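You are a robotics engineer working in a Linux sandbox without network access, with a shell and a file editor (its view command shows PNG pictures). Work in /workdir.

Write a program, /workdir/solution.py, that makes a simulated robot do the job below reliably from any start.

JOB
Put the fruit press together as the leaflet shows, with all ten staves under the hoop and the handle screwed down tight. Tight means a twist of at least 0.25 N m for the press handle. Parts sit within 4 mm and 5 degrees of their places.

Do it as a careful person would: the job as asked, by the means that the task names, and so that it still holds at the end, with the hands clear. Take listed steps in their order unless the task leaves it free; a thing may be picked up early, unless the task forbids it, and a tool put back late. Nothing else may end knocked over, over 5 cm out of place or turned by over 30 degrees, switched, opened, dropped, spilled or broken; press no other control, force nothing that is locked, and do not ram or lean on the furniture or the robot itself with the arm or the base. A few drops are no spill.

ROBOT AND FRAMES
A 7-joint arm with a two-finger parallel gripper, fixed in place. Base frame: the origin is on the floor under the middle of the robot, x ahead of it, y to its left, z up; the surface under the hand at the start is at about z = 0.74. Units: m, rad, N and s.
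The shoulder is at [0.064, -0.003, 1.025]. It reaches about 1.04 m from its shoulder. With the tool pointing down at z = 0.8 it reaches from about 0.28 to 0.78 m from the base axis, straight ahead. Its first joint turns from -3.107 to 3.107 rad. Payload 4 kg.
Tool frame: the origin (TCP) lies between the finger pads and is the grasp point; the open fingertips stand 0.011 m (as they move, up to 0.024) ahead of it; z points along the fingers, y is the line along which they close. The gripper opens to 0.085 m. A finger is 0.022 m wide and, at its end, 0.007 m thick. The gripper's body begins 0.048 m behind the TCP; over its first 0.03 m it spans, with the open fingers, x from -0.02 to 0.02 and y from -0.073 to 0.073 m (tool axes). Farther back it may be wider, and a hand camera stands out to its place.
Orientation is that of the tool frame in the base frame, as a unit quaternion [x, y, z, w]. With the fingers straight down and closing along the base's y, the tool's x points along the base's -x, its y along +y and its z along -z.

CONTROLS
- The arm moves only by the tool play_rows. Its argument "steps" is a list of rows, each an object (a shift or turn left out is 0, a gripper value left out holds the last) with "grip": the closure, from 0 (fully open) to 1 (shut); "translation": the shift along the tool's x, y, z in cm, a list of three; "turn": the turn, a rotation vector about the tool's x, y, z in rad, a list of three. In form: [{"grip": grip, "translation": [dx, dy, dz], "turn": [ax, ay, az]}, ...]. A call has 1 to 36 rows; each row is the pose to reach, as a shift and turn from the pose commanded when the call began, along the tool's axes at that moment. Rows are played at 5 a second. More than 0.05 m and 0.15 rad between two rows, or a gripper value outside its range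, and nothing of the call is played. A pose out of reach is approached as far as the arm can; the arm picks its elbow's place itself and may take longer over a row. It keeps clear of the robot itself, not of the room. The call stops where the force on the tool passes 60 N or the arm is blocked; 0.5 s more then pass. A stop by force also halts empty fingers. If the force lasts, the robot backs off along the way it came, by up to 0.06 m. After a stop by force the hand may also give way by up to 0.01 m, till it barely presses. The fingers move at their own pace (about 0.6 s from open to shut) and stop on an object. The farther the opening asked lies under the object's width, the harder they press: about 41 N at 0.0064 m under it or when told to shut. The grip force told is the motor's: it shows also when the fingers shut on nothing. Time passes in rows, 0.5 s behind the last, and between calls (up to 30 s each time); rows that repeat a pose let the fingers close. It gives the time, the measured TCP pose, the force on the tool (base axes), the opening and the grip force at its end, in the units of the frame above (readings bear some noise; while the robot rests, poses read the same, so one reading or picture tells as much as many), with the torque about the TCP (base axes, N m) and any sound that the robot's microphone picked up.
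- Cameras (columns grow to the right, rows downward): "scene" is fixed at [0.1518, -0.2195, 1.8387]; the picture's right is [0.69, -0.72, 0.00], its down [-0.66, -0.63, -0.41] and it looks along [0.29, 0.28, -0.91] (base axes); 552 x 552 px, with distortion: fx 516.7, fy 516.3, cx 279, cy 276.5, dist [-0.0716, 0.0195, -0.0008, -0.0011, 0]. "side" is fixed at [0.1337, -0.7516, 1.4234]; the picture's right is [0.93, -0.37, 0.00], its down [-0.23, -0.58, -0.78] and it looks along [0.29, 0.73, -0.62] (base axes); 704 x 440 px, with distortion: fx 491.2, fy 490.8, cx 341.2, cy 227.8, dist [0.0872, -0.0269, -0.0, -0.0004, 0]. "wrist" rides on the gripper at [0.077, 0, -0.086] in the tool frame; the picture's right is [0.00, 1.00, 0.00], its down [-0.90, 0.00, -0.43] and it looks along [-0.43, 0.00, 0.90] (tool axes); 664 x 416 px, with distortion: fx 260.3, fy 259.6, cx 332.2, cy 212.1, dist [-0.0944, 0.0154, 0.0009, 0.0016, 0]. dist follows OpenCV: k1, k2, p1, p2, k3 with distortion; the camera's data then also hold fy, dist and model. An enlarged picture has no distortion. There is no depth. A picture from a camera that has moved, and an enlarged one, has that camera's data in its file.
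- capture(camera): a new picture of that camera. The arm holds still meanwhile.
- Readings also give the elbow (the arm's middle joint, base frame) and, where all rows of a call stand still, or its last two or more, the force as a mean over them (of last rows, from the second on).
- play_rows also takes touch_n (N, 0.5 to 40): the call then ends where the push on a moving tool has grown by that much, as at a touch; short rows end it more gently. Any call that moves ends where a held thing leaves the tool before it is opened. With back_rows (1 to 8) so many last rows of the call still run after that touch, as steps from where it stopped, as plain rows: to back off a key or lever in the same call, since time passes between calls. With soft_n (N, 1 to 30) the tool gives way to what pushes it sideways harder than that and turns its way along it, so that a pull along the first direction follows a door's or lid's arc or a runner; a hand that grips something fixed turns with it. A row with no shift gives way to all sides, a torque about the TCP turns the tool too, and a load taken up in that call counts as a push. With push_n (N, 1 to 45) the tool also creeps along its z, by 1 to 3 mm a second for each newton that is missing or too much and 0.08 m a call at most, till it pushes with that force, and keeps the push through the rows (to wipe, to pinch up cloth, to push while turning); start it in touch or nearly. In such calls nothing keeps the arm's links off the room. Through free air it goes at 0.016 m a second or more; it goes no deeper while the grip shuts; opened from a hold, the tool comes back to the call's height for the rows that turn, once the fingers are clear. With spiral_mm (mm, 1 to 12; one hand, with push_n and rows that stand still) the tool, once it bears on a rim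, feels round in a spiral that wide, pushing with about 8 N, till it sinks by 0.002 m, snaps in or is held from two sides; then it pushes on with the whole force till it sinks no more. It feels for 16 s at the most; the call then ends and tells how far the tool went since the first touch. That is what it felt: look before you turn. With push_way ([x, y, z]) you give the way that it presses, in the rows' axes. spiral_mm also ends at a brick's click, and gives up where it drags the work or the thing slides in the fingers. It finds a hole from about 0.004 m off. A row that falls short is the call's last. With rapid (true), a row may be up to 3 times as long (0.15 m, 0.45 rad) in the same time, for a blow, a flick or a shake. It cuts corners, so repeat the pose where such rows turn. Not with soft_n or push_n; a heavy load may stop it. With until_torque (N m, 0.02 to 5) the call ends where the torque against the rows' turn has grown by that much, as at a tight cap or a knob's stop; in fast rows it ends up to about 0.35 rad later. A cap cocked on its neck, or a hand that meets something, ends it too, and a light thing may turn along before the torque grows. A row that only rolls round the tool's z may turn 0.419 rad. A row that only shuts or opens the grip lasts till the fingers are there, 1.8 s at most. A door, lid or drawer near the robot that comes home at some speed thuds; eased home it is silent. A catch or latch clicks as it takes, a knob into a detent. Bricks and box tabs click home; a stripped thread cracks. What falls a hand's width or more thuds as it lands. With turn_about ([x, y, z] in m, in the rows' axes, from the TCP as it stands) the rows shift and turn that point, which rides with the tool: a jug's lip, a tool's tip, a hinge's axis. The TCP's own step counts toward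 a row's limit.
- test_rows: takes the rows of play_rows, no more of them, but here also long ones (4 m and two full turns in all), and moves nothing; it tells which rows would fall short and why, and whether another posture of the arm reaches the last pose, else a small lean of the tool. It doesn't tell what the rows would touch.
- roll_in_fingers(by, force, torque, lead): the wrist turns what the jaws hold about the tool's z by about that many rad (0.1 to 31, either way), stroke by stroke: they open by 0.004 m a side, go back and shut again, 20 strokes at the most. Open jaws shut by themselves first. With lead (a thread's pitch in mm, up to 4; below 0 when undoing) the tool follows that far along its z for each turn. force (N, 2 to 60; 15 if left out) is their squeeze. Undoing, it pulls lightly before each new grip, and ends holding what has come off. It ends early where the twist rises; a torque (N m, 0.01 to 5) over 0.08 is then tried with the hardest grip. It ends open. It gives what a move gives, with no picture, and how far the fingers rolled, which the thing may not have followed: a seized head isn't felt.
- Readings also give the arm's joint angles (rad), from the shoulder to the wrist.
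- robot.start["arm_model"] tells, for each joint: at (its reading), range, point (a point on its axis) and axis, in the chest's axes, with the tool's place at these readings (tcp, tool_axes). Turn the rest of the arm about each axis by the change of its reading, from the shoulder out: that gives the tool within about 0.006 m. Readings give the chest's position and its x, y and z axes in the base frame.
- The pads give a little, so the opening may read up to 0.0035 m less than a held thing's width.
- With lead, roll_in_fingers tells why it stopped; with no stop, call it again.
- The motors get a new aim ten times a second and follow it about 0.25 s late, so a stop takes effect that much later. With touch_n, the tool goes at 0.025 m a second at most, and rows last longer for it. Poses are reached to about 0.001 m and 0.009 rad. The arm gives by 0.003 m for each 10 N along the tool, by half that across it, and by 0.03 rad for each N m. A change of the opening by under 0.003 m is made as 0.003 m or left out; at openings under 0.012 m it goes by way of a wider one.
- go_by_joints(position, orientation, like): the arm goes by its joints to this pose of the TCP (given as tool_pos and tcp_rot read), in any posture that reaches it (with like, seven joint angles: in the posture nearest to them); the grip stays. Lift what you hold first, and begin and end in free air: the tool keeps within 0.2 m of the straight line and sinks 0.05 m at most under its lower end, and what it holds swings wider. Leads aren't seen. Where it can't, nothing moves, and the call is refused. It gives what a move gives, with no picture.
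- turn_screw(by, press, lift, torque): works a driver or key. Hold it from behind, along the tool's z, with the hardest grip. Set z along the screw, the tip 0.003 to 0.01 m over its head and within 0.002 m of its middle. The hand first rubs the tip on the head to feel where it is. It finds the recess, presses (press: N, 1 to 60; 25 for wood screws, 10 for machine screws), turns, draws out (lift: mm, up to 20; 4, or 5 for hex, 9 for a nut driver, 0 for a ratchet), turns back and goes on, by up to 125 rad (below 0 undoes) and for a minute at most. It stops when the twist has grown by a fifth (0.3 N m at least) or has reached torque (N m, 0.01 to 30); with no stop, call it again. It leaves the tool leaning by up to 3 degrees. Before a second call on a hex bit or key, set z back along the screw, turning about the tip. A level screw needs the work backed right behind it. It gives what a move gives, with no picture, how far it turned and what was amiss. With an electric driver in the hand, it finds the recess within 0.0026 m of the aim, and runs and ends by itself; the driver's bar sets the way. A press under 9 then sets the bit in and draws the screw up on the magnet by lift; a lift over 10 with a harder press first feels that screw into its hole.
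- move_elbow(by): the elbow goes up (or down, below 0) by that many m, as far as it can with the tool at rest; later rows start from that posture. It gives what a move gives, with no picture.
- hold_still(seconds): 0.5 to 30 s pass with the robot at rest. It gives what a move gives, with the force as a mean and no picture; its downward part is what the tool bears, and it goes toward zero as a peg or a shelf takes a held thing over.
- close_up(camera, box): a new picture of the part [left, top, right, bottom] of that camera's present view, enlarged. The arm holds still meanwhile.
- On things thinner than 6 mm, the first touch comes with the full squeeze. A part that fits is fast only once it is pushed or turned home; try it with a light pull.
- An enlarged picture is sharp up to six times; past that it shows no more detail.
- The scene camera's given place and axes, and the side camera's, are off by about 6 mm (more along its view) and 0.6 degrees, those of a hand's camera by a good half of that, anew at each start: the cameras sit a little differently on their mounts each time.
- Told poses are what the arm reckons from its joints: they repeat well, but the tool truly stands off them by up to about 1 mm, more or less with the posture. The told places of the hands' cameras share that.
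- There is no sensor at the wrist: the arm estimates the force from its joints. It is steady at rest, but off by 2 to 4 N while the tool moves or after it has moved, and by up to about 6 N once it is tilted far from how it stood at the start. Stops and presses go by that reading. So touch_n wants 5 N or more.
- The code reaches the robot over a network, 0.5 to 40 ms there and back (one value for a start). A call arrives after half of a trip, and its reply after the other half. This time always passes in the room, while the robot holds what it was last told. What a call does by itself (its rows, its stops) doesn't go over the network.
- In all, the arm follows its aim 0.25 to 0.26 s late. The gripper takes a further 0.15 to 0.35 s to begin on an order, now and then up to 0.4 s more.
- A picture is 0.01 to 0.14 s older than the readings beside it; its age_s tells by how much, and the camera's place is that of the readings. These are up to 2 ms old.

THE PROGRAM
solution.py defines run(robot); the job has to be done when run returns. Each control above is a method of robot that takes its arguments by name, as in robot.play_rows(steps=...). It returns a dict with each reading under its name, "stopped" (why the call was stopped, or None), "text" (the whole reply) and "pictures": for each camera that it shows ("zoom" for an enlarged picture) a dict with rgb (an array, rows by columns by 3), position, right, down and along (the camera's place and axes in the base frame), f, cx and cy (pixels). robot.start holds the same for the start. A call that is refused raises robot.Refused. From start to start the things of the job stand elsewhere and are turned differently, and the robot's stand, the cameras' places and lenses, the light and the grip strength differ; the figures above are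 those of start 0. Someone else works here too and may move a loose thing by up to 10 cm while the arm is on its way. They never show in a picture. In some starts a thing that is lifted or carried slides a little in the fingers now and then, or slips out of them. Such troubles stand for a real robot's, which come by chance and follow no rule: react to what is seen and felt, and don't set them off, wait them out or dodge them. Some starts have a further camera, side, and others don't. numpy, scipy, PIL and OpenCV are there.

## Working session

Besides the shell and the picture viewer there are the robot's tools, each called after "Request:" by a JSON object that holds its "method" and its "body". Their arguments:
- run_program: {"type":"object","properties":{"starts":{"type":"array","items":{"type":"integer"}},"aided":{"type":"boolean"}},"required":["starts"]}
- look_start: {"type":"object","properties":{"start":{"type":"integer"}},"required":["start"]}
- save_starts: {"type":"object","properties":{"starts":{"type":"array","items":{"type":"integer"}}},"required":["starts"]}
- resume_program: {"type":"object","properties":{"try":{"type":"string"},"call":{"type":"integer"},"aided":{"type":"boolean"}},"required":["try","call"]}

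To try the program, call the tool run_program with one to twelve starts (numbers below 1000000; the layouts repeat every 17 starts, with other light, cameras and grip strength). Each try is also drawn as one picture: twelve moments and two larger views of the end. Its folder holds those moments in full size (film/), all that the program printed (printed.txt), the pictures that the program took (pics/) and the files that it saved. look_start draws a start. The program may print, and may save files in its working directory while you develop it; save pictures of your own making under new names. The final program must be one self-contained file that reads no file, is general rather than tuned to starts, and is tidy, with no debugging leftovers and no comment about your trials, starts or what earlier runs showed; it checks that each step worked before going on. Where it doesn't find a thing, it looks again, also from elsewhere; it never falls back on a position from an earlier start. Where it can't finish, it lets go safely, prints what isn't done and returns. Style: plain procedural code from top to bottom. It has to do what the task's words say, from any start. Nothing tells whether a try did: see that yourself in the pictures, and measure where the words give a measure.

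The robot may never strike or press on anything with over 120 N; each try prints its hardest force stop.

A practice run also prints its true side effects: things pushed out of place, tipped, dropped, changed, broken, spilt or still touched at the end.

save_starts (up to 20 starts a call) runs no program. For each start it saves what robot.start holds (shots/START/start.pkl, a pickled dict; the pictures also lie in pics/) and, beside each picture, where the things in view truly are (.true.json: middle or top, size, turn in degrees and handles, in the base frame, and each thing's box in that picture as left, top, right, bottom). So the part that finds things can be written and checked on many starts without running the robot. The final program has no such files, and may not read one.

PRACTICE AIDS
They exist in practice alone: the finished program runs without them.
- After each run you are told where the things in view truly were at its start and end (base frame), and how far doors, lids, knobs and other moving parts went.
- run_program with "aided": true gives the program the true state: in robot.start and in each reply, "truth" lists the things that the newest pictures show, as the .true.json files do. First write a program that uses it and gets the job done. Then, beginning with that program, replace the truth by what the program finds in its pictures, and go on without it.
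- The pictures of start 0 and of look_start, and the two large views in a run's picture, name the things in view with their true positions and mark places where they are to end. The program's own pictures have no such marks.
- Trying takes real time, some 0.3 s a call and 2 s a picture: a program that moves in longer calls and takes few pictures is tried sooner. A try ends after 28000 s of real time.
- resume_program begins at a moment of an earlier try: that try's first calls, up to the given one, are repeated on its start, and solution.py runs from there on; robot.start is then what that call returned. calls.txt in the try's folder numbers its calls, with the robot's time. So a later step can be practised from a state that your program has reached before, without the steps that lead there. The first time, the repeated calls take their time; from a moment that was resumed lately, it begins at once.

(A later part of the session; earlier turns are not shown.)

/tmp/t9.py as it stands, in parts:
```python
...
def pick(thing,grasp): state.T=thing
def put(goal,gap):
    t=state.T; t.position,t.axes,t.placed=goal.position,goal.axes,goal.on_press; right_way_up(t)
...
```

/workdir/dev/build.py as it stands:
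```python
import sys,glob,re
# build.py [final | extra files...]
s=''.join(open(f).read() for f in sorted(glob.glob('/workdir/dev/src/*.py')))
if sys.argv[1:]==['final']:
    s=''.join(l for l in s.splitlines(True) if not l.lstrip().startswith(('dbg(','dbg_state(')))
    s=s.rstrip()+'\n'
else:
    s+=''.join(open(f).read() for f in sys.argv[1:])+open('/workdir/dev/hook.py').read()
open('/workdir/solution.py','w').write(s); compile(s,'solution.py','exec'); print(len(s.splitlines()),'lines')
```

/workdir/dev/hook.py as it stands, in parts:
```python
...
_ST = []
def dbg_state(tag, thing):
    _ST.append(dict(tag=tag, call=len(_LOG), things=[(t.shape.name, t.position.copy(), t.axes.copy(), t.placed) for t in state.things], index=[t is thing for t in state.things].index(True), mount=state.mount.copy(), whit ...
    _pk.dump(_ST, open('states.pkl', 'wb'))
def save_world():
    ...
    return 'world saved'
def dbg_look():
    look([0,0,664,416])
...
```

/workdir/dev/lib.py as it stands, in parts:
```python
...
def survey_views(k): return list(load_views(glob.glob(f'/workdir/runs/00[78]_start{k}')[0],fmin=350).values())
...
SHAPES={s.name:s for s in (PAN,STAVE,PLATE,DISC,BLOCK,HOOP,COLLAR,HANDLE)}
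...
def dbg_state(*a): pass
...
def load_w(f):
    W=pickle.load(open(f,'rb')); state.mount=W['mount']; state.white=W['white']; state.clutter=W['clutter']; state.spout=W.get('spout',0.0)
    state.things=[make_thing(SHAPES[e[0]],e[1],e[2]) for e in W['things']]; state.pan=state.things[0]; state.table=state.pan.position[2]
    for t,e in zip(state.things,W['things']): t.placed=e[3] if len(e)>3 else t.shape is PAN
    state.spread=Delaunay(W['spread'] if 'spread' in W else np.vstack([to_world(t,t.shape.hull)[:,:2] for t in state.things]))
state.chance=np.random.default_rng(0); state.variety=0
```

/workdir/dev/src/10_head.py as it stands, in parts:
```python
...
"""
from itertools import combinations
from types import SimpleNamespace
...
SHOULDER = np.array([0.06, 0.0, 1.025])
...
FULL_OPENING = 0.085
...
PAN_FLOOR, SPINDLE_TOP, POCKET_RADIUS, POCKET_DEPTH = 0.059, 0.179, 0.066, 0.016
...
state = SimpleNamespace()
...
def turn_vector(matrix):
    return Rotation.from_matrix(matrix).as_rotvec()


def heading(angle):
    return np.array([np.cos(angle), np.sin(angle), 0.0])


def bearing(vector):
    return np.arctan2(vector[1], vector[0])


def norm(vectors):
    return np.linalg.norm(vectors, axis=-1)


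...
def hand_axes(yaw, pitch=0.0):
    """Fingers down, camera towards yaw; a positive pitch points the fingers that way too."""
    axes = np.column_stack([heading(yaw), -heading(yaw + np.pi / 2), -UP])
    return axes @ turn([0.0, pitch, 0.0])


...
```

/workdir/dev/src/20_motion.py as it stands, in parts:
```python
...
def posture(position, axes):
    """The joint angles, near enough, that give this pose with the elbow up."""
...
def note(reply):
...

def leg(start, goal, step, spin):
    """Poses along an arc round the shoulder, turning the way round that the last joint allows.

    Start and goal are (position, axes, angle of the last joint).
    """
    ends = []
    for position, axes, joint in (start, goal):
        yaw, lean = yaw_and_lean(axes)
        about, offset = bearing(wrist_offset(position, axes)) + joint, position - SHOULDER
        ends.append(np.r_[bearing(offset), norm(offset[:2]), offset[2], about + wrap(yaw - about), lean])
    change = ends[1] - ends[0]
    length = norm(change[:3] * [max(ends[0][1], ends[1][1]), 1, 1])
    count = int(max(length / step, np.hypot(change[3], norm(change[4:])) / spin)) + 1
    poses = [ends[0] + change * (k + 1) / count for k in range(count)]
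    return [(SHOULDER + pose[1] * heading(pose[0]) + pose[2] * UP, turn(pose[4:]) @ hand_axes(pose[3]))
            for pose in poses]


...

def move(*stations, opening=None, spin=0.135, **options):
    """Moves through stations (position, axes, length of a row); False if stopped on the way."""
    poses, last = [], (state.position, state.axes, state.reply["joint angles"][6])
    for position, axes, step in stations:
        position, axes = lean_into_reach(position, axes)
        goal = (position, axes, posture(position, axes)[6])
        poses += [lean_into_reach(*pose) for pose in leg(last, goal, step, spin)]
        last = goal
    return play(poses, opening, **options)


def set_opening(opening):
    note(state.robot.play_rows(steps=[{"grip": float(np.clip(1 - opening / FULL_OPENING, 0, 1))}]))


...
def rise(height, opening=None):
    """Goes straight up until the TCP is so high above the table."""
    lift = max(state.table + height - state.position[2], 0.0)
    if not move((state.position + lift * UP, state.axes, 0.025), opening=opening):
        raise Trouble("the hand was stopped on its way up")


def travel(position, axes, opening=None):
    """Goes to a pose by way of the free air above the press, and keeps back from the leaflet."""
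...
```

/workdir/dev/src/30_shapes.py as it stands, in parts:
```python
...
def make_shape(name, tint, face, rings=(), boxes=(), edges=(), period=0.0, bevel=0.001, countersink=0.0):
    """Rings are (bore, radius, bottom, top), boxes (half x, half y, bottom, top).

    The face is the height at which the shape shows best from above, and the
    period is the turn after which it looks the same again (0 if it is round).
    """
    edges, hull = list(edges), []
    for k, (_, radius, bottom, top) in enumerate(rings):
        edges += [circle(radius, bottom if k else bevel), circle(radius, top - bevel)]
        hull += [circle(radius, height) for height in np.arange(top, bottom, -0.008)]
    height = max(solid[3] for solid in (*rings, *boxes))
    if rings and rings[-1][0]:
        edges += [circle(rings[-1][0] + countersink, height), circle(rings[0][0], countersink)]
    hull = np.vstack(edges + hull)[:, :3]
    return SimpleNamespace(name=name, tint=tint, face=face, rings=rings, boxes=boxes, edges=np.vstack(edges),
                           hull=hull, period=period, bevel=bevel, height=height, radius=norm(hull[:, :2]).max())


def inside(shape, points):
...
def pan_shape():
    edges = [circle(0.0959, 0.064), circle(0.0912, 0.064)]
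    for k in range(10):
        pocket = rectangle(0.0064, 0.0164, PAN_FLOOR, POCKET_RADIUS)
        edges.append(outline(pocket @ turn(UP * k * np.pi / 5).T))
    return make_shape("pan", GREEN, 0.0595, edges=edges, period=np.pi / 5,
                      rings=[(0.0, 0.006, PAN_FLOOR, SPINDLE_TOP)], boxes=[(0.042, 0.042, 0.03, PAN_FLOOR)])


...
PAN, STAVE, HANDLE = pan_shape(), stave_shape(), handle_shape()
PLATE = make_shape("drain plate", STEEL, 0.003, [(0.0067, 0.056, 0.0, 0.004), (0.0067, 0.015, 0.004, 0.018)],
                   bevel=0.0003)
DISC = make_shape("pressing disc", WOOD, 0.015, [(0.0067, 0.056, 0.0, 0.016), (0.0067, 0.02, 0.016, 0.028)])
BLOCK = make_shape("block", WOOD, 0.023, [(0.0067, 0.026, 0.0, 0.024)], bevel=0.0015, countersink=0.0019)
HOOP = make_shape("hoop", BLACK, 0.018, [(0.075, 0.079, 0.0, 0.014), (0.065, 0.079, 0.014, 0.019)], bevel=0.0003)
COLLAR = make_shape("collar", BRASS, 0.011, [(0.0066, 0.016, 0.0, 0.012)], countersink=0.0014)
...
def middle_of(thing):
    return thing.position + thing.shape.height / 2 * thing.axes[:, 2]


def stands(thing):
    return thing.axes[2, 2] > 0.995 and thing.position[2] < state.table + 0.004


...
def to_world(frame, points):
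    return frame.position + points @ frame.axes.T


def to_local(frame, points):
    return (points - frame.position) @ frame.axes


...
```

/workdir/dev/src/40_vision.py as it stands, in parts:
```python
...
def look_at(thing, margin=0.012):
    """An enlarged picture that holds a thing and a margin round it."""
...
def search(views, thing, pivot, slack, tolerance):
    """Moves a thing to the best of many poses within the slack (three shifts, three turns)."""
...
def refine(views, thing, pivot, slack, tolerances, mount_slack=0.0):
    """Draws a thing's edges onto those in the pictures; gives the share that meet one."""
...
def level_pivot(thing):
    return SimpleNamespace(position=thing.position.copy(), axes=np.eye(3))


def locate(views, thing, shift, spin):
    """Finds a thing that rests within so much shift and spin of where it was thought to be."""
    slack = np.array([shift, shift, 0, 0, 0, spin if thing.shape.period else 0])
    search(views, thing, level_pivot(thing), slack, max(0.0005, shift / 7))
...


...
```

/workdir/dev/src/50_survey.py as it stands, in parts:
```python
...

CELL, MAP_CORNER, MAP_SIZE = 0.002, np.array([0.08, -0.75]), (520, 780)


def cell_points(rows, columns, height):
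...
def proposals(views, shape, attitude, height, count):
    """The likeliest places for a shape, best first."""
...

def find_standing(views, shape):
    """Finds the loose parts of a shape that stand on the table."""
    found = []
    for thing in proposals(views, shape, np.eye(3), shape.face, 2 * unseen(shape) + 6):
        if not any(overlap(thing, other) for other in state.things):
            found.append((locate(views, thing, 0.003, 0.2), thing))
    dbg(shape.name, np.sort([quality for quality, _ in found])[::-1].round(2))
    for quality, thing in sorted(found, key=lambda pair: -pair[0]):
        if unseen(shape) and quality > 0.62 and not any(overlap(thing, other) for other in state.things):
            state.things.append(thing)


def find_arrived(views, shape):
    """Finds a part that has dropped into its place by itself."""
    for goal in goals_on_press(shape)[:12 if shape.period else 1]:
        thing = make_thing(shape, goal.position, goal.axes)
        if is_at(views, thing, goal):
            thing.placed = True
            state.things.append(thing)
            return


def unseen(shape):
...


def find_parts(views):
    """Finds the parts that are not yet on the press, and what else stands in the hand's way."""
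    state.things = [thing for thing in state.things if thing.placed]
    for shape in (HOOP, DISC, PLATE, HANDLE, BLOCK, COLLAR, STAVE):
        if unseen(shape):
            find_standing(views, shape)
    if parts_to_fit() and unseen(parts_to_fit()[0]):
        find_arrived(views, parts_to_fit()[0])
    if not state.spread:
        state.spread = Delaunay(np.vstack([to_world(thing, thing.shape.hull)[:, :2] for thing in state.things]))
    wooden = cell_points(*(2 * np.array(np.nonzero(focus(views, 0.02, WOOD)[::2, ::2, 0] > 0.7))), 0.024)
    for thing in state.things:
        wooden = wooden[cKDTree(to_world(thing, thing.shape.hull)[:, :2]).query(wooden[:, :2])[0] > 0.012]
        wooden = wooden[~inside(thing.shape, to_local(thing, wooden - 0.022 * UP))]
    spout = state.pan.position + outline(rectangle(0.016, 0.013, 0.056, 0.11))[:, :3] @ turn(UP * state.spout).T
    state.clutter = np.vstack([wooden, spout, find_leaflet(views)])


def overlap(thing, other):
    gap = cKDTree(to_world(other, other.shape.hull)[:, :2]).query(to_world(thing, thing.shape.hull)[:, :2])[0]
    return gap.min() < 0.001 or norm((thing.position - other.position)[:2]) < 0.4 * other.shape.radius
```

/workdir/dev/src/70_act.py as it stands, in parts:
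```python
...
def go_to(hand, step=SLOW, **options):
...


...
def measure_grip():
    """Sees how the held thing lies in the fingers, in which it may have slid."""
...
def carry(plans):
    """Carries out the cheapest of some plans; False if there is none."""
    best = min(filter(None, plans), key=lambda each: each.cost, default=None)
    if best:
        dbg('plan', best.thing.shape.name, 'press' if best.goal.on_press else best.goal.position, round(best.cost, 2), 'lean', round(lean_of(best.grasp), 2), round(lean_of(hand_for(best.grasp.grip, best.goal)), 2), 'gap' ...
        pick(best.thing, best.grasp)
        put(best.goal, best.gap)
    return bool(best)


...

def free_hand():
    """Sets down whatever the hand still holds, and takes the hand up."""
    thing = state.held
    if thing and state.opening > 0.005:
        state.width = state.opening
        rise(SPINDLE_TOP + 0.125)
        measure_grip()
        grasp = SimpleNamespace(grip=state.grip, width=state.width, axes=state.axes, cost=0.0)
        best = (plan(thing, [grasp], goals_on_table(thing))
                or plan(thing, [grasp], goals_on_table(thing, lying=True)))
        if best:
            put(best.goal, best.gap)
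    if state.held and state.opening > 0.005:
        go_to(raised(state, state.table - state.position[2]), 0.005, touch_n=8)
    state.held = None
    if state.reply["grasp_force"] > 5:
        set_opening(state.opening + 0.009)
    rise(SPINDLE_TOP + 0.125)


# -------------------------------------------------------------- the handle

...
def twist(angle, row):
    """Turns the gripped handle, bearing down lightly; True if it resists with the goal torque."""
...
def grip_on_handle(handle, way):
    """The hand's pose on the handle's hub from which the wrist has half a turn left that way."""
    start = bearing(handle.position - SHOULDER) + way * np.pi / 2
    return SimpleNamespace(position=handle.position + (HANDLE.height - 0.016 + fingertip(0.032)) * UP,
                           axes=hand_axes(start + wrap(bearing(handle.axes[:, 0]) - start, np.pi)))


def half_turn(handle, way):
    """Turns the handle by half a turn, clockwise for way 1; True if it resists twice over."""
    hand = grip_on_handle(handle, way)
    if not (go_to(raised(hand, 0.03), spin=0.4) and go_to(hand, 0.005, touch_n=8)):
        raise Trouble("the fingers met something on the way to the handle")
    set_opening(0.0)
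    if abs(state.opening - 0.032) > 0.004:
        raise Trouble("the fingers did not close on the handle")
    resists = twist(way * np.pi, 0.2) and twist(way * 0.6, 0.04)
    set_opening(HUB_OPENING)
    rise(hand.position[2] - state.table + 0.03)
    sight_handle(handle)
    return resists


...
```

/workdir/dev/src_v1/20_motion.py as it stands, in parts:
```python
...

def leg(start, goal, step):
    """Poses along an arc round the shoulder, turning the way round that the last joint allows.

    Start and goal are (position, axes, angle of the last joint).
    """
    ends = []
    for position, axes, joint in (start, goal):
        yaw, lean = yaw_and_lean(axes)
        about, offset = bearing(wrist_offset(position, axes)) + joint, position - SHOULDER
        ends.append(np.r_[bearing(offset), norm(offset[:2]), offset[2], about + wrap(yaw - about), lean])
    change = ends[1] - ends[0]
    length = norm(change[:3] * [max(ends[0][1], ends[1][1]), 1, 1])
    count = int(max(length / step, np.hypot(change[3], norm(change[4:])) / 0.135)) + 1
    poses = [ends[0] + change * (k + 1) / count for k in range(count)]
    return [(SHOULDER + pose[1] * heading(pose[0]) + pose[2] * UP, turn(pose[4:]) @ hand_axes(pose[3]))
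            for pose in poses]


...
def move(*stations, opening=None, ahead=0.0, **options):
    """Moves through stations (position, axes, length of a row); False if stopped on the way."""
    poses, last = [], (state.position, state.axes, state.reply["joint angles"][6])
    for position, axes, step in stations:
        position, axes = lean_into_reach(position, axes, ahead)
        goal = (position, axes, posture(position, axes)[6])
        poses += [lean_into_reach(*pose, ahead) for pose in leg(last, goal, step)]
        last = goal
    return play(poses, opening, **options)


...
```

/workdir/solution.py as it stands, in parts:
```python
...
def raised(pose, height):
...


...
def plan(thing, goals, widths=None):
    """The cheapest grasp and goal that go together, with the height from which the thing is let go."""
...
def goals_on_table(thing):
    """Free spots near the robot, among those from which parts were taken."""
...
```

View /tmp/a.png

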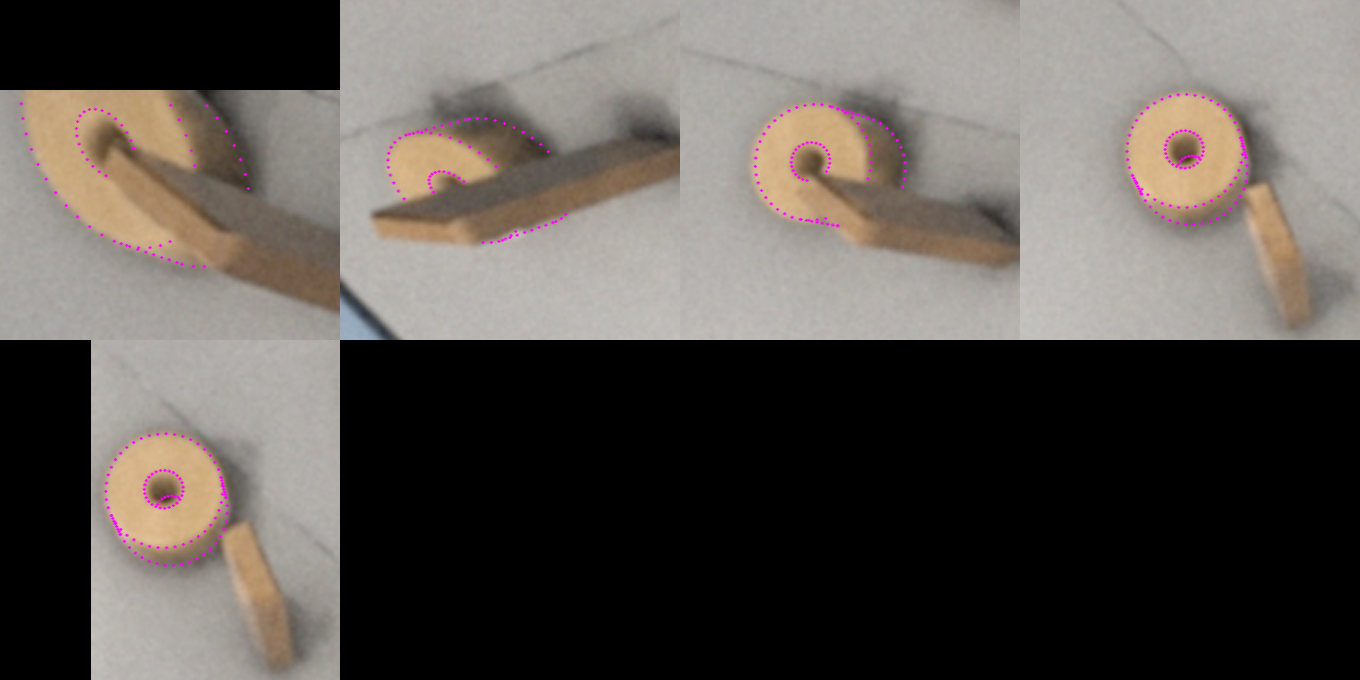

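```bash
cd /workdir/dev && python3 - <<'EOF'
f='src/50_survey.py'; s=open(f).read()
a=s.index('def find_standing'); b=s.index('def find_arrived')
s=s[:a]+'''def standing_guesses(views, shape):
    """Loose parts of a shape that may stand on the table, each with the quality of its fit."""
    guesses = [(locate(views, thing, 0.003, 0.2), thing)
               for thing in proposals(views, shape, np.eye(3), shape.face, 2 * unseen(shape) + 6)
               if not overlaps(thing)]
    dbg(shape.name, np.sort([quality for quality, _ in guesses])[::-1].round(2)[:12])
    return guesses


def close_views(thing):
    """Enlarged pictures of a thing from two sides."""
    offset, views = middle_of(thing) - SHOULDER, []
    radius = np.clip(norm(offset[:2]) - 0.1, 0.36, 0.6)
    for side in (-1, 1):
        position = np.r_[SHOULDER[:2], state.table + 0.28] + radius * heading(bearing(offset) + side * 0.12 / radius)
        way = middle_of(thing) - position
        travel(position, hand_axes(bearing(way), np.clip(np.arctan2(norm(way[:2]) - 0.08, 0.36) + 0.1, 0, 0.7)),
               FULL_OPENING)
        views.append(look_at(thing, 0.025))
    return views


def confirm(thing):
    """Whether a closer look bears out a guess."""
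    views = close_views(thing)
    dbg_state('confirm', thing)
    slack = np.array([0.003, 0.003, 0, 0, 0, 0.05] if stands(thing) else [0.003, 0.003, 0.003, 0.05, 0.05, 0.05])
    search(views, thing, level_pivot(thing), slack, 0.0007)
    quality = refine(views, thing, level_pivot(thing), slack, [0.001, 0.0007, 0.0005, 0.0005])
    dbg('confirm', thing.shape.name, middle_of(thing), thing.axes[2], round(quality, 2))
    return quality > 0.7


def accept(guesses, least):
    """Takes the best guesses for parts; those that fit less than well get a closer look first."""
    for quality, thing in sorted(guesses, key=lambda guess: -guess[0])[:14]:
        if quality > least and unseen(thing.shape) and not overlaps(thing) and (quality > SURE or confirm(thing)):
            state.things.append(thing)


'''+s[b:]
s=s.replace('''    for shape in (HOOP, DISC, PLATE, HANDLE, BLOCK, COLLAR, STAVE):
        if unseen(shape):
            find_standing(views, shape)
''','''    for least in (SURE, 0.55):
        for shape in filter(unseen, (HOOP, DISC, PLATE, HANDLE, BLOCK, COLLAR, STAVE)):
            accept(standing_guesses(views, shape), least)
''')
a=s.index('def overlap(')
s=s[:a]+'''def overlaps(thing):
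    """Whether a thing would take up the room of one that is known."""
    return any(inside(one.shape, to_local(one, to_world(other, other.shape.core))).mean() > 0.1
               for known in state.things for one, other in ((thing, known), (known, thing)))


'''
s=s.replace("CELL, MAP_CORNER, MAP_SIZE = 0.002, np.array([0.08, -0.75]), (520, 780)\n","CELL, MAP_CORNER, MAP_SIZE = 0.002, np.array([0.08, -0.75]), (520, 780)\nSURE = 0.8\n")
open(f,'w').write(s)
f='src/30_shapes.py'; s=open(f).read()
s=s.replace('''    return SimpleNamespace(name=name, tint=tint, face=face, rings=rings, boxes=boxes, edges=np.vstack(edges),
                           hull=hull, period=period, bevel=bevel, height=height, radius=norm(hull[:, :2]).max())
''','''    shape = SimpleNamespace(name=name, tint=tint, face=face, rings=rings, boxes=boxes, edges=np.vstack(edges),
                            hull=hull, period=period, bevel=bevel, height=height, radius=norm(hull[:, :2]).max())
    points = np.random.default_rng(0).uniform(hull.min(0), hull.max(0), (4000, 3))
    shape.core = points[inside(shape, points)][:200]
    return shape
''')
s=s.replace('''rings=[(0.0, 0.006, PAN_FLOOR, SPINDLE_TOP)], boxes=[(0.042, 0.042, 0.03, PAN_FLOOR)])''','''rings=[(0.0, 0.006, PAN_FLOOR, SPINDLE_TOP)], boxes=[(0.042, 0.042, 0.0, PAN_FLOOR)])''')
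open(f,'w').write(s)
s=open('hook.py').read()
s=s.replace("""def dbg_state(tag, thing):
    _ST.append(dict(tag=tag, call=len(_LOG), things=[(t.shape.name, t.position.copy(), t.axes.copy(), t.placed) for t in state.things], index=[t is thing for t in state.things].index(True),""","""def dbg_state(tag, thing):
    T = state.things + ([] if any(t is thing for t in state.things) else [thing])
    _ST.append(dict(tag=tag, call=len(_LOG), things=[(t.shape.name, t.position.copy(), t.axes.copy(), t.placed) for t in T], index=[t is thing for t in T].index(True),""")
open('hook.py','w').write(s)
EOF
cat > /tmp/t17.py <<'EOF'
exec(open('/workdir/dev/lib.py').read())
import sys
def confirm(t): log.append('confirm %s %s'%(t.shape.name,t.position[:2].round(3))); return True
def dbg(*a): log.append('%s %s'%(a[0][:5],a[1][max(unseen(SHAPES[a[0]])-1,0):][:2]))
for k in map(int,sys.argv[1:]):
    V=survey_views(k); load_w('/tmp/w%d.pkl'%k); old=state.things[1:]
    log=[]; t0=time.time(); find_parts(V)
    print(k,round(time.time()-t0),len(state.things),[o.shape.name for o in old if min(norm(o.position-t.position) for t in state.things)>0.003],' '.join(log),flush=True)
EOF
(OMP_NUM_THREADS=1 python3 /tmp/t17.py 0 1 2 3 4 5 6 7 8 > /tmp/o1 2>&1 &  OMP_NUM_THREADS=1 python3 /tmp/t17.py 9 10 11 12 13 14 15 16 > /tmp/o2 2>&1; wait); cat /tmp/o1 /tmp/o2 | tr -d "'"
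```

```text
0 35 18 [] hoop [0.79] press [0.93 0.42] drain [0.95 0.46] handl [0.88 0.49] block [0.84 0.51] colla [0.93] stave [0.77 0.53] hoop [0.79] confirm hoop [ 0.757 -0.048] stave [0.82]
1 33 18 [] hoop [0.78] press [0.92 0.41] drain [0.94 0.48] handl [0.85 0.39] block [0.83 0.5 ] colla [0.94 0.64] stave [0.76 0.53] hoop [0.78] confirm hoop [ 0.78  -0.101] stave [0.79 0.52] confirm stave [0.313 0.121] confirm stave [0.32  0.349]
2 38 18 [] hoop [0.77] press [0.91 0.42] drain [0.89 0.43] handl [0.84 0.39] block [0.78 0.47] colla [0.88 0.38] stave [0.77 0.51] hoop [0.77] confirm hoop [ 0.835 -0.21 ] block [0.78 0.47] confirm block [0.406 0.366] confirm block [0.626 0.414] stave [0.82]
3 41 18 [] hoop [0.71] press [0.87 0.38] drain [0.79 0.36] handl [0.84 0.33] block [0.61 0.39] colla [0.83 0.33] stave [0.69 0.38] hoop [0.71] confirm hoop [ 0.821 -0.202] drain [0.79 0.36] confirm drain plate [ 0.518 -0.3  ] block [0.68 0.39] confirm block [0.658 0.502] confirm block [0.531 0.551] stave [0.69 0.39] confirm stave [0.742 0.1  ] confirm stave [0.563 0.053] confirm stave [0.66  0.339] confirm stave [0.38  0.194] confirm stave [0.685 0.405]
4 32 18 [] hoop [0.75] press [0.92 0.39] drain [0.95 0.41] handl [0.85 0.39] block [0.85 0.49] colla [0.92 0.5 ] stave [0.85 0.49] hoop [0.76] confirm hoop [ 0.869 -0.044]
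5 29 18 [] hoop [0.79] press [0.95 0.45] drain [0.89 0.43] handl [0.86 0.36] block [0.85 0.46] colla [0.93 0.59] stave [0.81 0.56] hoop [0.79] confirm hoop [ 0.805 -0.073]
6 32 18 [] hoop [0.8] press [0.91 0.44] drain [0.92 0.47] handl [0.84 0.39] block [0.78 0.52] colla [0.91 0.4 ] stave [0.82 0.5 ] block [0.78 0.52] confirm block [0.375 0.289]
7 31 18 [] hoop [0.79] press [0.88 0.46] drain [0.91 0.46] handl [0.9  0.32] block [0.85 0.46] colla [0.86 0.56] stave [0.74 0.51] hoop [0.79] confirm hoop [ 0.853 -0.205] stave [0.8]
8 30 18 [] hoop [0.8] press [0.95 0.42] drain [0.89 0.35] handl [0.89 0.39] block [0.86 0.49] colla [0.93 0.31] stave [0.87 0.55] hoop [0.8] confirm hoop [ 0.777 -0.021]
9 34 18 [] hoop [0.78] press [0.94 0.41] drain [0.93 0.47] handl [0.83 0.33] block [0.85 0.49] colla [0.93 0.43] stave [0.66 0.49] hoop [0.78] confirm hoop [0.766 0.054] stave [0.83]
10 37 18 [] hoop [0.73] press [0.91 0.43] drain [0.92 0.36] handl [0.79 0.36] block [0.79 0.44] colla [0.88 0.44] stave [0.75 0.53] hoop [0.73] confirm hoop [ 0.795 -0.229] handl [0.79 0.36] confirm handle [0.672 0.187] block [0.79 0.44] confirm block [0.342 0.356] stave [0.75] confirm stave [0.4   0.057] confirm stave [ 0.401 -0.024]
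11 36 18 [] hoop [0.79] press [0.96 0.47] drain [0.89 0.39] handl [0.83 0.29] block [0.8  0.52] colla [0.92 0.56] stave [0.87 0.53] hoop [0.79] confirm hoop [ 0.879 -0.238] block [0.8  0.52] confirm block [0.355 0.196]
12 34 18 [] hoop [0.75] press [0.92 0.44] drain [0.87 0.49] handl [0.86 0.39] block [0.76 0.51] colla [0.92 0.6 ] stave [0.75 0.58] hoop [0.75] confirm hoop [ 0.84  -0.115] block [0.77 0.51] confirm block [0.656 0.454] stave [0.75 0.54] confirm stave [0.418 0.152] confirm stave [0.379 0.192]
13 32 18 [] hoop [0.76] press [0.93 0.38] drain [0.96 0.45] handl [0.85 0.34] block [0.82 0.44] colla [0.92 0.51] stave [0.81 0.5 ] hoop [0.76] confirm hoop [ 0.898 -0.343]
14 42 18 [] hoop [0.74] press [0.88 0.42] drain [0.87 0.37] handl [0.75 0.24] block [0.69 0.39] colla [0.9  0.34] stave [0.73 0.44] hoop [0.74] confirm hoop [ 0.932 -0.112] handl [0.75 0.24] confirm handle [0.35  0.367] block [0.69 0.39] confirm block [0.712 0.35 ] confirm block [0.46  0.267] stave [0.73 0.44] confirm stave [0.704 0.107] confirm stave [ 0.731 -0.067] confirm stave [0.551 0.122] confirm stave [0.573 0.061] confirm stave [0.716 0.19 ] confirm stave [ 0.423 -0.006] confirm stave [0.487 0.028] confirm stave [0.422 0.144]
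15 32 18 [] hoop [0.78] press [0.94 0.47] drain [0.95 0.51] handl [0.9  0.43] block [0.88 0.55] colla [0.96 0.48] stave [0.88 0.56] hoop [0.78] confirm hoop [ 0.858 -0.165]
16 38 18 [] hoop [0.77] press [0.91 0.43] drain [0.95 0.4 ] handl [0.75 0.4 ] block [0.7  0.49] colla [0.95 0.53] stave [0.7  0.57] hoop [0.77] confirm hoop [ 0.868 -0.182] handl [0.75 0.4 ] confirm handle [0.717 0.101] block [0.7  0.44] confirm block [0.345 0.174] stave [0.7  0.57] confirm stave [0.396 0.033] confirm stave [0.472 0.065] confirm stave [ 0.641 -0.02 ] confirm stave [0.679 0.039]
```

```bash
cd /workdir/dev && python3 - <<'EOF'
f='src/50_survey.py'; s=open(f).read()
s=s.replace("SURE = 0.8\n","").replace("""        if quality > least and unseen(thing.shape) and not overlaps(thing) and (quality > SURE or confirm(thing)):
            state.things.append(thing)
""","""        if quality > least and unseen(thing.shape) and not overlaps(thing):
            if quality > sure + state.doubt or confirm(thing):
                state.things.append(thing)
""").replace("def accept(guesses, least):","def accept(guesses, least, sure=0.72):").replace("for least in (SURE, 0.55):","for least in (0.72, 0.55):")
open(f,'w').write(s)
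f='src/20_motion.py'; s=open(f).read()
s=s.replace("def leg(start, goal, step, spin):","def leg(start, goal, step):").replace("norm(change[4:])) / spin)","norm(change[4:])) / 0.135)").replace("spin=0.135, ","").replace("leg(last, goal, step, spin)","leg(last, goal, step)")
s=s.replace("""        goal = (position, axes, posture(position, axes)[6])
""","""        nearby = norm((position - last[0])[:2]) < 0.03 and norm(turn_vector(axes @ last[1].T)) < 0.2
        goal = (position, axes, last[2] if nearby else posture(position, axes)[6])
""")
open(f,'w').write(s)
f='src/70_act.py'; s=open(f).read()
s=s.replace('''    """The hand's pose on the handle's hub from which the wrist has half a turn left that way."""
    start = bearing(handle.position - SHOULDER) + way * np.pi / 2
''','''    """The hand's pose on the handle's hub from which the wrist can turn far that way."""
    start = bearing(handle.position - SHOULDER) + way * 1.2
''').replace("go_to(raised(hand, 0.03), spin=0.4)","go_to(raised(hand, 0.03))")
s=s.replace("resists = twist(way * np.pi, 0.2) and","stroke = min(np.pi, 2.7 + way * posture(hand.position, hand.axes)[6])\n    resists = twist(way * stroke, 0.2) and")
a=s.index('def free_hand'); b=s.index('# -------------------------------------------------------------- the handle')
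s=s[:a]+'''def set_down(thing):
    """Sets the held thing down on a free spot of the table, however it lies in the fingers."""
    rise(SPINDLE_TOP + 0.125)
    measure_grip()
    grasp = SimpleNamespace(grip=state.grip, width=state.width, axes=state.axes, cost=0.0)
    best = plan(thing, [grasp], goals_on_table(thing)) or plan(thing, [grasp], goals_on_table(thing, lying=True))
    if best:
        put(best.goal, best.gap)


def free_hand():
    """Sets down whatever the hand still holds, by touch if nothing else serves, and takes the hand up."""
    state.width = note(state.robot.hold_still(seconds=0.5))["width"]
    if state.held and state.opening > 0.005:
        with suppress(Trouble):
            set_down(state.held)
    holding, state.held = state.held and state.opening > 0.005, None
    if holding:
        go_to(raised(state, state.table + 0.025 - state.position[2]), 0.005, touch_n=8)
    if state.reply["grasp_force"] > 5:
        set_opening(state.opening + 0.009)
    rise(SPINDLE_TOP + 0.125)


'''+s[b:]
s=s.replace("        pick(best.thing, best.grasp)\n","        dbg_scene()\n        pick(best.thing, best.grasp)\n")
open(f,'w').write(s)
f='src/10_head.py'; s=open(f).read()
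s=s.replace("from itertools","from contextlib import suppress\nfrom itertools")
open(f,'w').write(s)
s=open('hook.py').read()
s=s.replace("def dbg_look():","def dbg_scene():\n    state.robot.capture(camera='scene')\ndef dbg_look():\n    dbg_scene()")
open('hook.py','w').write(s)
s=open('build.py').read()
s=s.replace("('dbg(','dbg_state(')","('dbg(','dbg_')")
open('build.py','w').write(s)
EOF
sed -i 's/state.variety/state.doubt/g' src/*.py lib.py /tmp/t9.py; echo "def dbg_scene(): pass" >> lib.py; python3 build.py; python3 -m pyflakes ../solution.py 2>&1 | head; cat src/70_act.py | sed -n '150,260p'
```

```text
1282 lines
python3.13: No module named pyflakes

def free_hand():
    """Sets down whatever the hand still holds, by touch if nothing else serves, and takes the hand up."""
    state.width = note(state.robot.hold_still(seconds=0.5))["width"]
    if state.held and state.opening > 0.005:
        with suppress(Trouble):
            set_down(state.held)
    holding, state.held = state.held and state.opening > 0.005, None
    if holding:
        go_to(raised(state, state.table + 0.025 - state.position[2]), 0.005, touch_n=8)
    if state.reply["grasp_force"] > 5:
        set_opening(state.opening + 0.009)
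    rise(SPINDLE_TOP + 0.125)


# -------------------------------------------------------------- the handle

HUB_OPENING = 0.046


def twist(angle, row):
    """Turns the gripped handle, bearing down lightly; True if it resists with the goal torque."""
    count = int(np.ceil(abs(angle) / row))
    rows = [{"turn": [0.0, 0.0, angle * (k + 1) / count]} for k in range(count)]
    reply = note(state.robot.play_rows(steps=rows, push_n=5, until_torque=GOAL_TORQUE))
    dbg('twist', state.position - state.pan.position, bearing(state.axes[:, 0]), reply['ft_torque'], reply['ft_force'], reply['width'], reply.get('heard'))
    return "torque" in (reply["stopped"] or "")


def sight_handle(handle):
    """Finds how high the handle is on the spindle, and which way it points."""
    view, place, fits = look_at(handle, 0.03), handle.position, []
    slack = np.array([0.001, 0.001, 0.003, 0.02, 0.02, 0.12])
    for yaw in np.arange(16) * np.pi / 16:
        handle.position, handle.axes = place, turn(UP * yaw)
        search([view], handle, level_pivot(handle), slack, 0.0007)
        quality = refine([view], handle, level_pivot(handle), slack, [0.001, 0.0007, 0.0005, 0.0004])
        fits.append((quality, handle.position[2], bearing(handle.axes[:, 0])))
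    quality, height, yaw = max(fits)
    dbg('handle', round((height - state.table) * 1000, 1), round(yaw, 3), round(quality, 2))
    handle.position, handle.axes = np.r_[place[:2], height if quality > 0.6 else place[2]], turn(UP * yaw)
    if quality <= 0.6:
        raise Trouble("the handle is not to be seen on the spindle")


def grip_on_handle(handle, way):
    """The hand's pose on the handle's hub from which the wrist can turn far that way."""
    start = bearing(handle.position - SHOULDER) + way * 1.2
    return SimpleNamespace(position=handle.position + (HANDLE.height - 0.016 + fingertip(0.032)) * UP,
                           axes=hand_axes(start + wrap(bearing(handle.axes[:, 0]) - start, np.pi)))


def half_turn(handle, way):
    """Turns the handle by half a turn, clockwise for way 1; True if it resists twice over."""
    hand = grip_on_handle(handle, way)
    if not (go_to(raised(hand, 0.03)) and go_to(hand, 0.005, touch_n=8)):
        raise Trouble("the fingers met something on the way to the handle")
    set_opening(0.0)
    if abs(state.opening - 0.032) > 0.004:
        raise Trouble("the fingers did not close on the handle")
    stroke = min(np.pi, 2.7 + way * posture(hand.position, hand.axes)[6])
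    resists = twist(way * stroke, 0.2) and twist(way * 0.6, 0.04)
    set_opening(HUB_OPENING)
    rise(hand.position[2] - state.table + 0.03)
    sight_handle(handle)
    return resists


def screw_down(handle):
    """Screws the handle down until it is tight on the collar; where it binds higher up, backs it off once."""
    hover = raised(grip_on_handle(handle, 1), 0.03)
    travel(hover.position, hover.axes, HUB_OPENING)
    sight_handle(handle)
    for backed_off in (False, True):
        if backed_off:
            half_turn(handle, -1)
            half_turn(handle, -1)
        if not any(half_turn(handle, 1) for _ in range(14)):
            raise Trouble("the handle turns without getting tight")
        if handle.position[2] - state.table < stack_height() + 0.0025:
            return
    raise Trouble("the handle binds above the collar")
```

```bash
cd /workdir/dev && cat > lint.py <<'EOF'
import ast,builtins,symtable,sys
src=open('/workdir/solution.py').read(); top=symtable.symtable(src,'s','exec')
G={s.get_name() for s in top.get_symbols() if s.is_assigned() or s.is_imported() or s.is_namespace()}; used=set()
def walk(t):
    for s in t.get_symbols():
        n=s.get_name()
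        if s.is_referenced() and (s.is_global() or t is top):
            used.add(n)
            if n not in G and not hasattr(builtins,n): print('undefined',n,'in',t.get_name())
        if t is not top and s.is_local() and not s.is_referenced() and not n.startswith(('_','.')) and not any(n in [x.get_name() for x in c.get_symbols()] for c in t.get_children()): print('unused local',n,'in',t.get_name())
        if t is not top and s.is_local() and n in G and n!='_': print('shadows',n,'in',t.get_name())
    for c in t.get_children(): walk(c)
walk(top); print('unused globals',G-used-{'run'})
T=ast.parse(src); A=[(n.attr,type(n.ctx).__name__) for n in ast.walk(T) if isinstance(n,ast.Attribute) and isinstance(n.value,ast.Name) and n.value.id=='state']
print('state never set',{a for a,c in A if c=='Load'}-{a for a,c in A if c=='Store'})
print('long lines',[i+1 for i,l in enumerate(src.splitlines()) if len(l)>120 and 'dbg' not in l and '_ST' not in l and '_pk' not in l])
EOF
python3 lint.py
```

```text
unused local half_x in rectangle
unused local half_y in rectangle
unused local height in rectangle
unused local middle in rectangle
unused local height in circle
unused local middle in table_colour
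unused local row in proposals
unused local column in proposals
unused local shift in survey
unused local side in survey
unused local yaw in lambda
unused local slope in find_leaflet
unused local without in obstacles
unused local radius in holds
unused local bottom in holds
unused local thickness in holds
unused local sideways in holds
unused local shape in on_press
unused local height in goals_on_press
unused local limits in goals_on_press
unused globals set()
state never set set()
long lines []
```

```bash
cd /workdir/dev && python3 build.py && python3 lint.py; wc -l src/*.py ../solution.py
```

```text
1282 lines
unused local half_x in rectangle
unused local half_y in rectangle
unused local height in rectangle
unused local middle in rectangle
unused local height in circle
unused local middle in table_colour
unused local row in proposals
unused local column in proposals
unused local shift in survey
unused local side in survey
unused local yaw in lambda
unused local slope in find_leaflet
unused local without in obstacles
unused local radius in holds
unused local bottom in holds
unused local thickness in holds
unused local sideways in holds
unused local shape in on_press
unused local height in goals_on_press
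unused local limits in goals_on_press
unused globals set()
state never set set()
long lines []
    95 src/10_head.py
   130 src/20_motion.py
   144 src/30_shapes.py
   171 src/40_vision.py
   246 src/50_survey.py
   171 src/60_plan.py
   233 src/70_act.py
    49 src/90_main.py
  1282 ../solution.py
  2521 total
```

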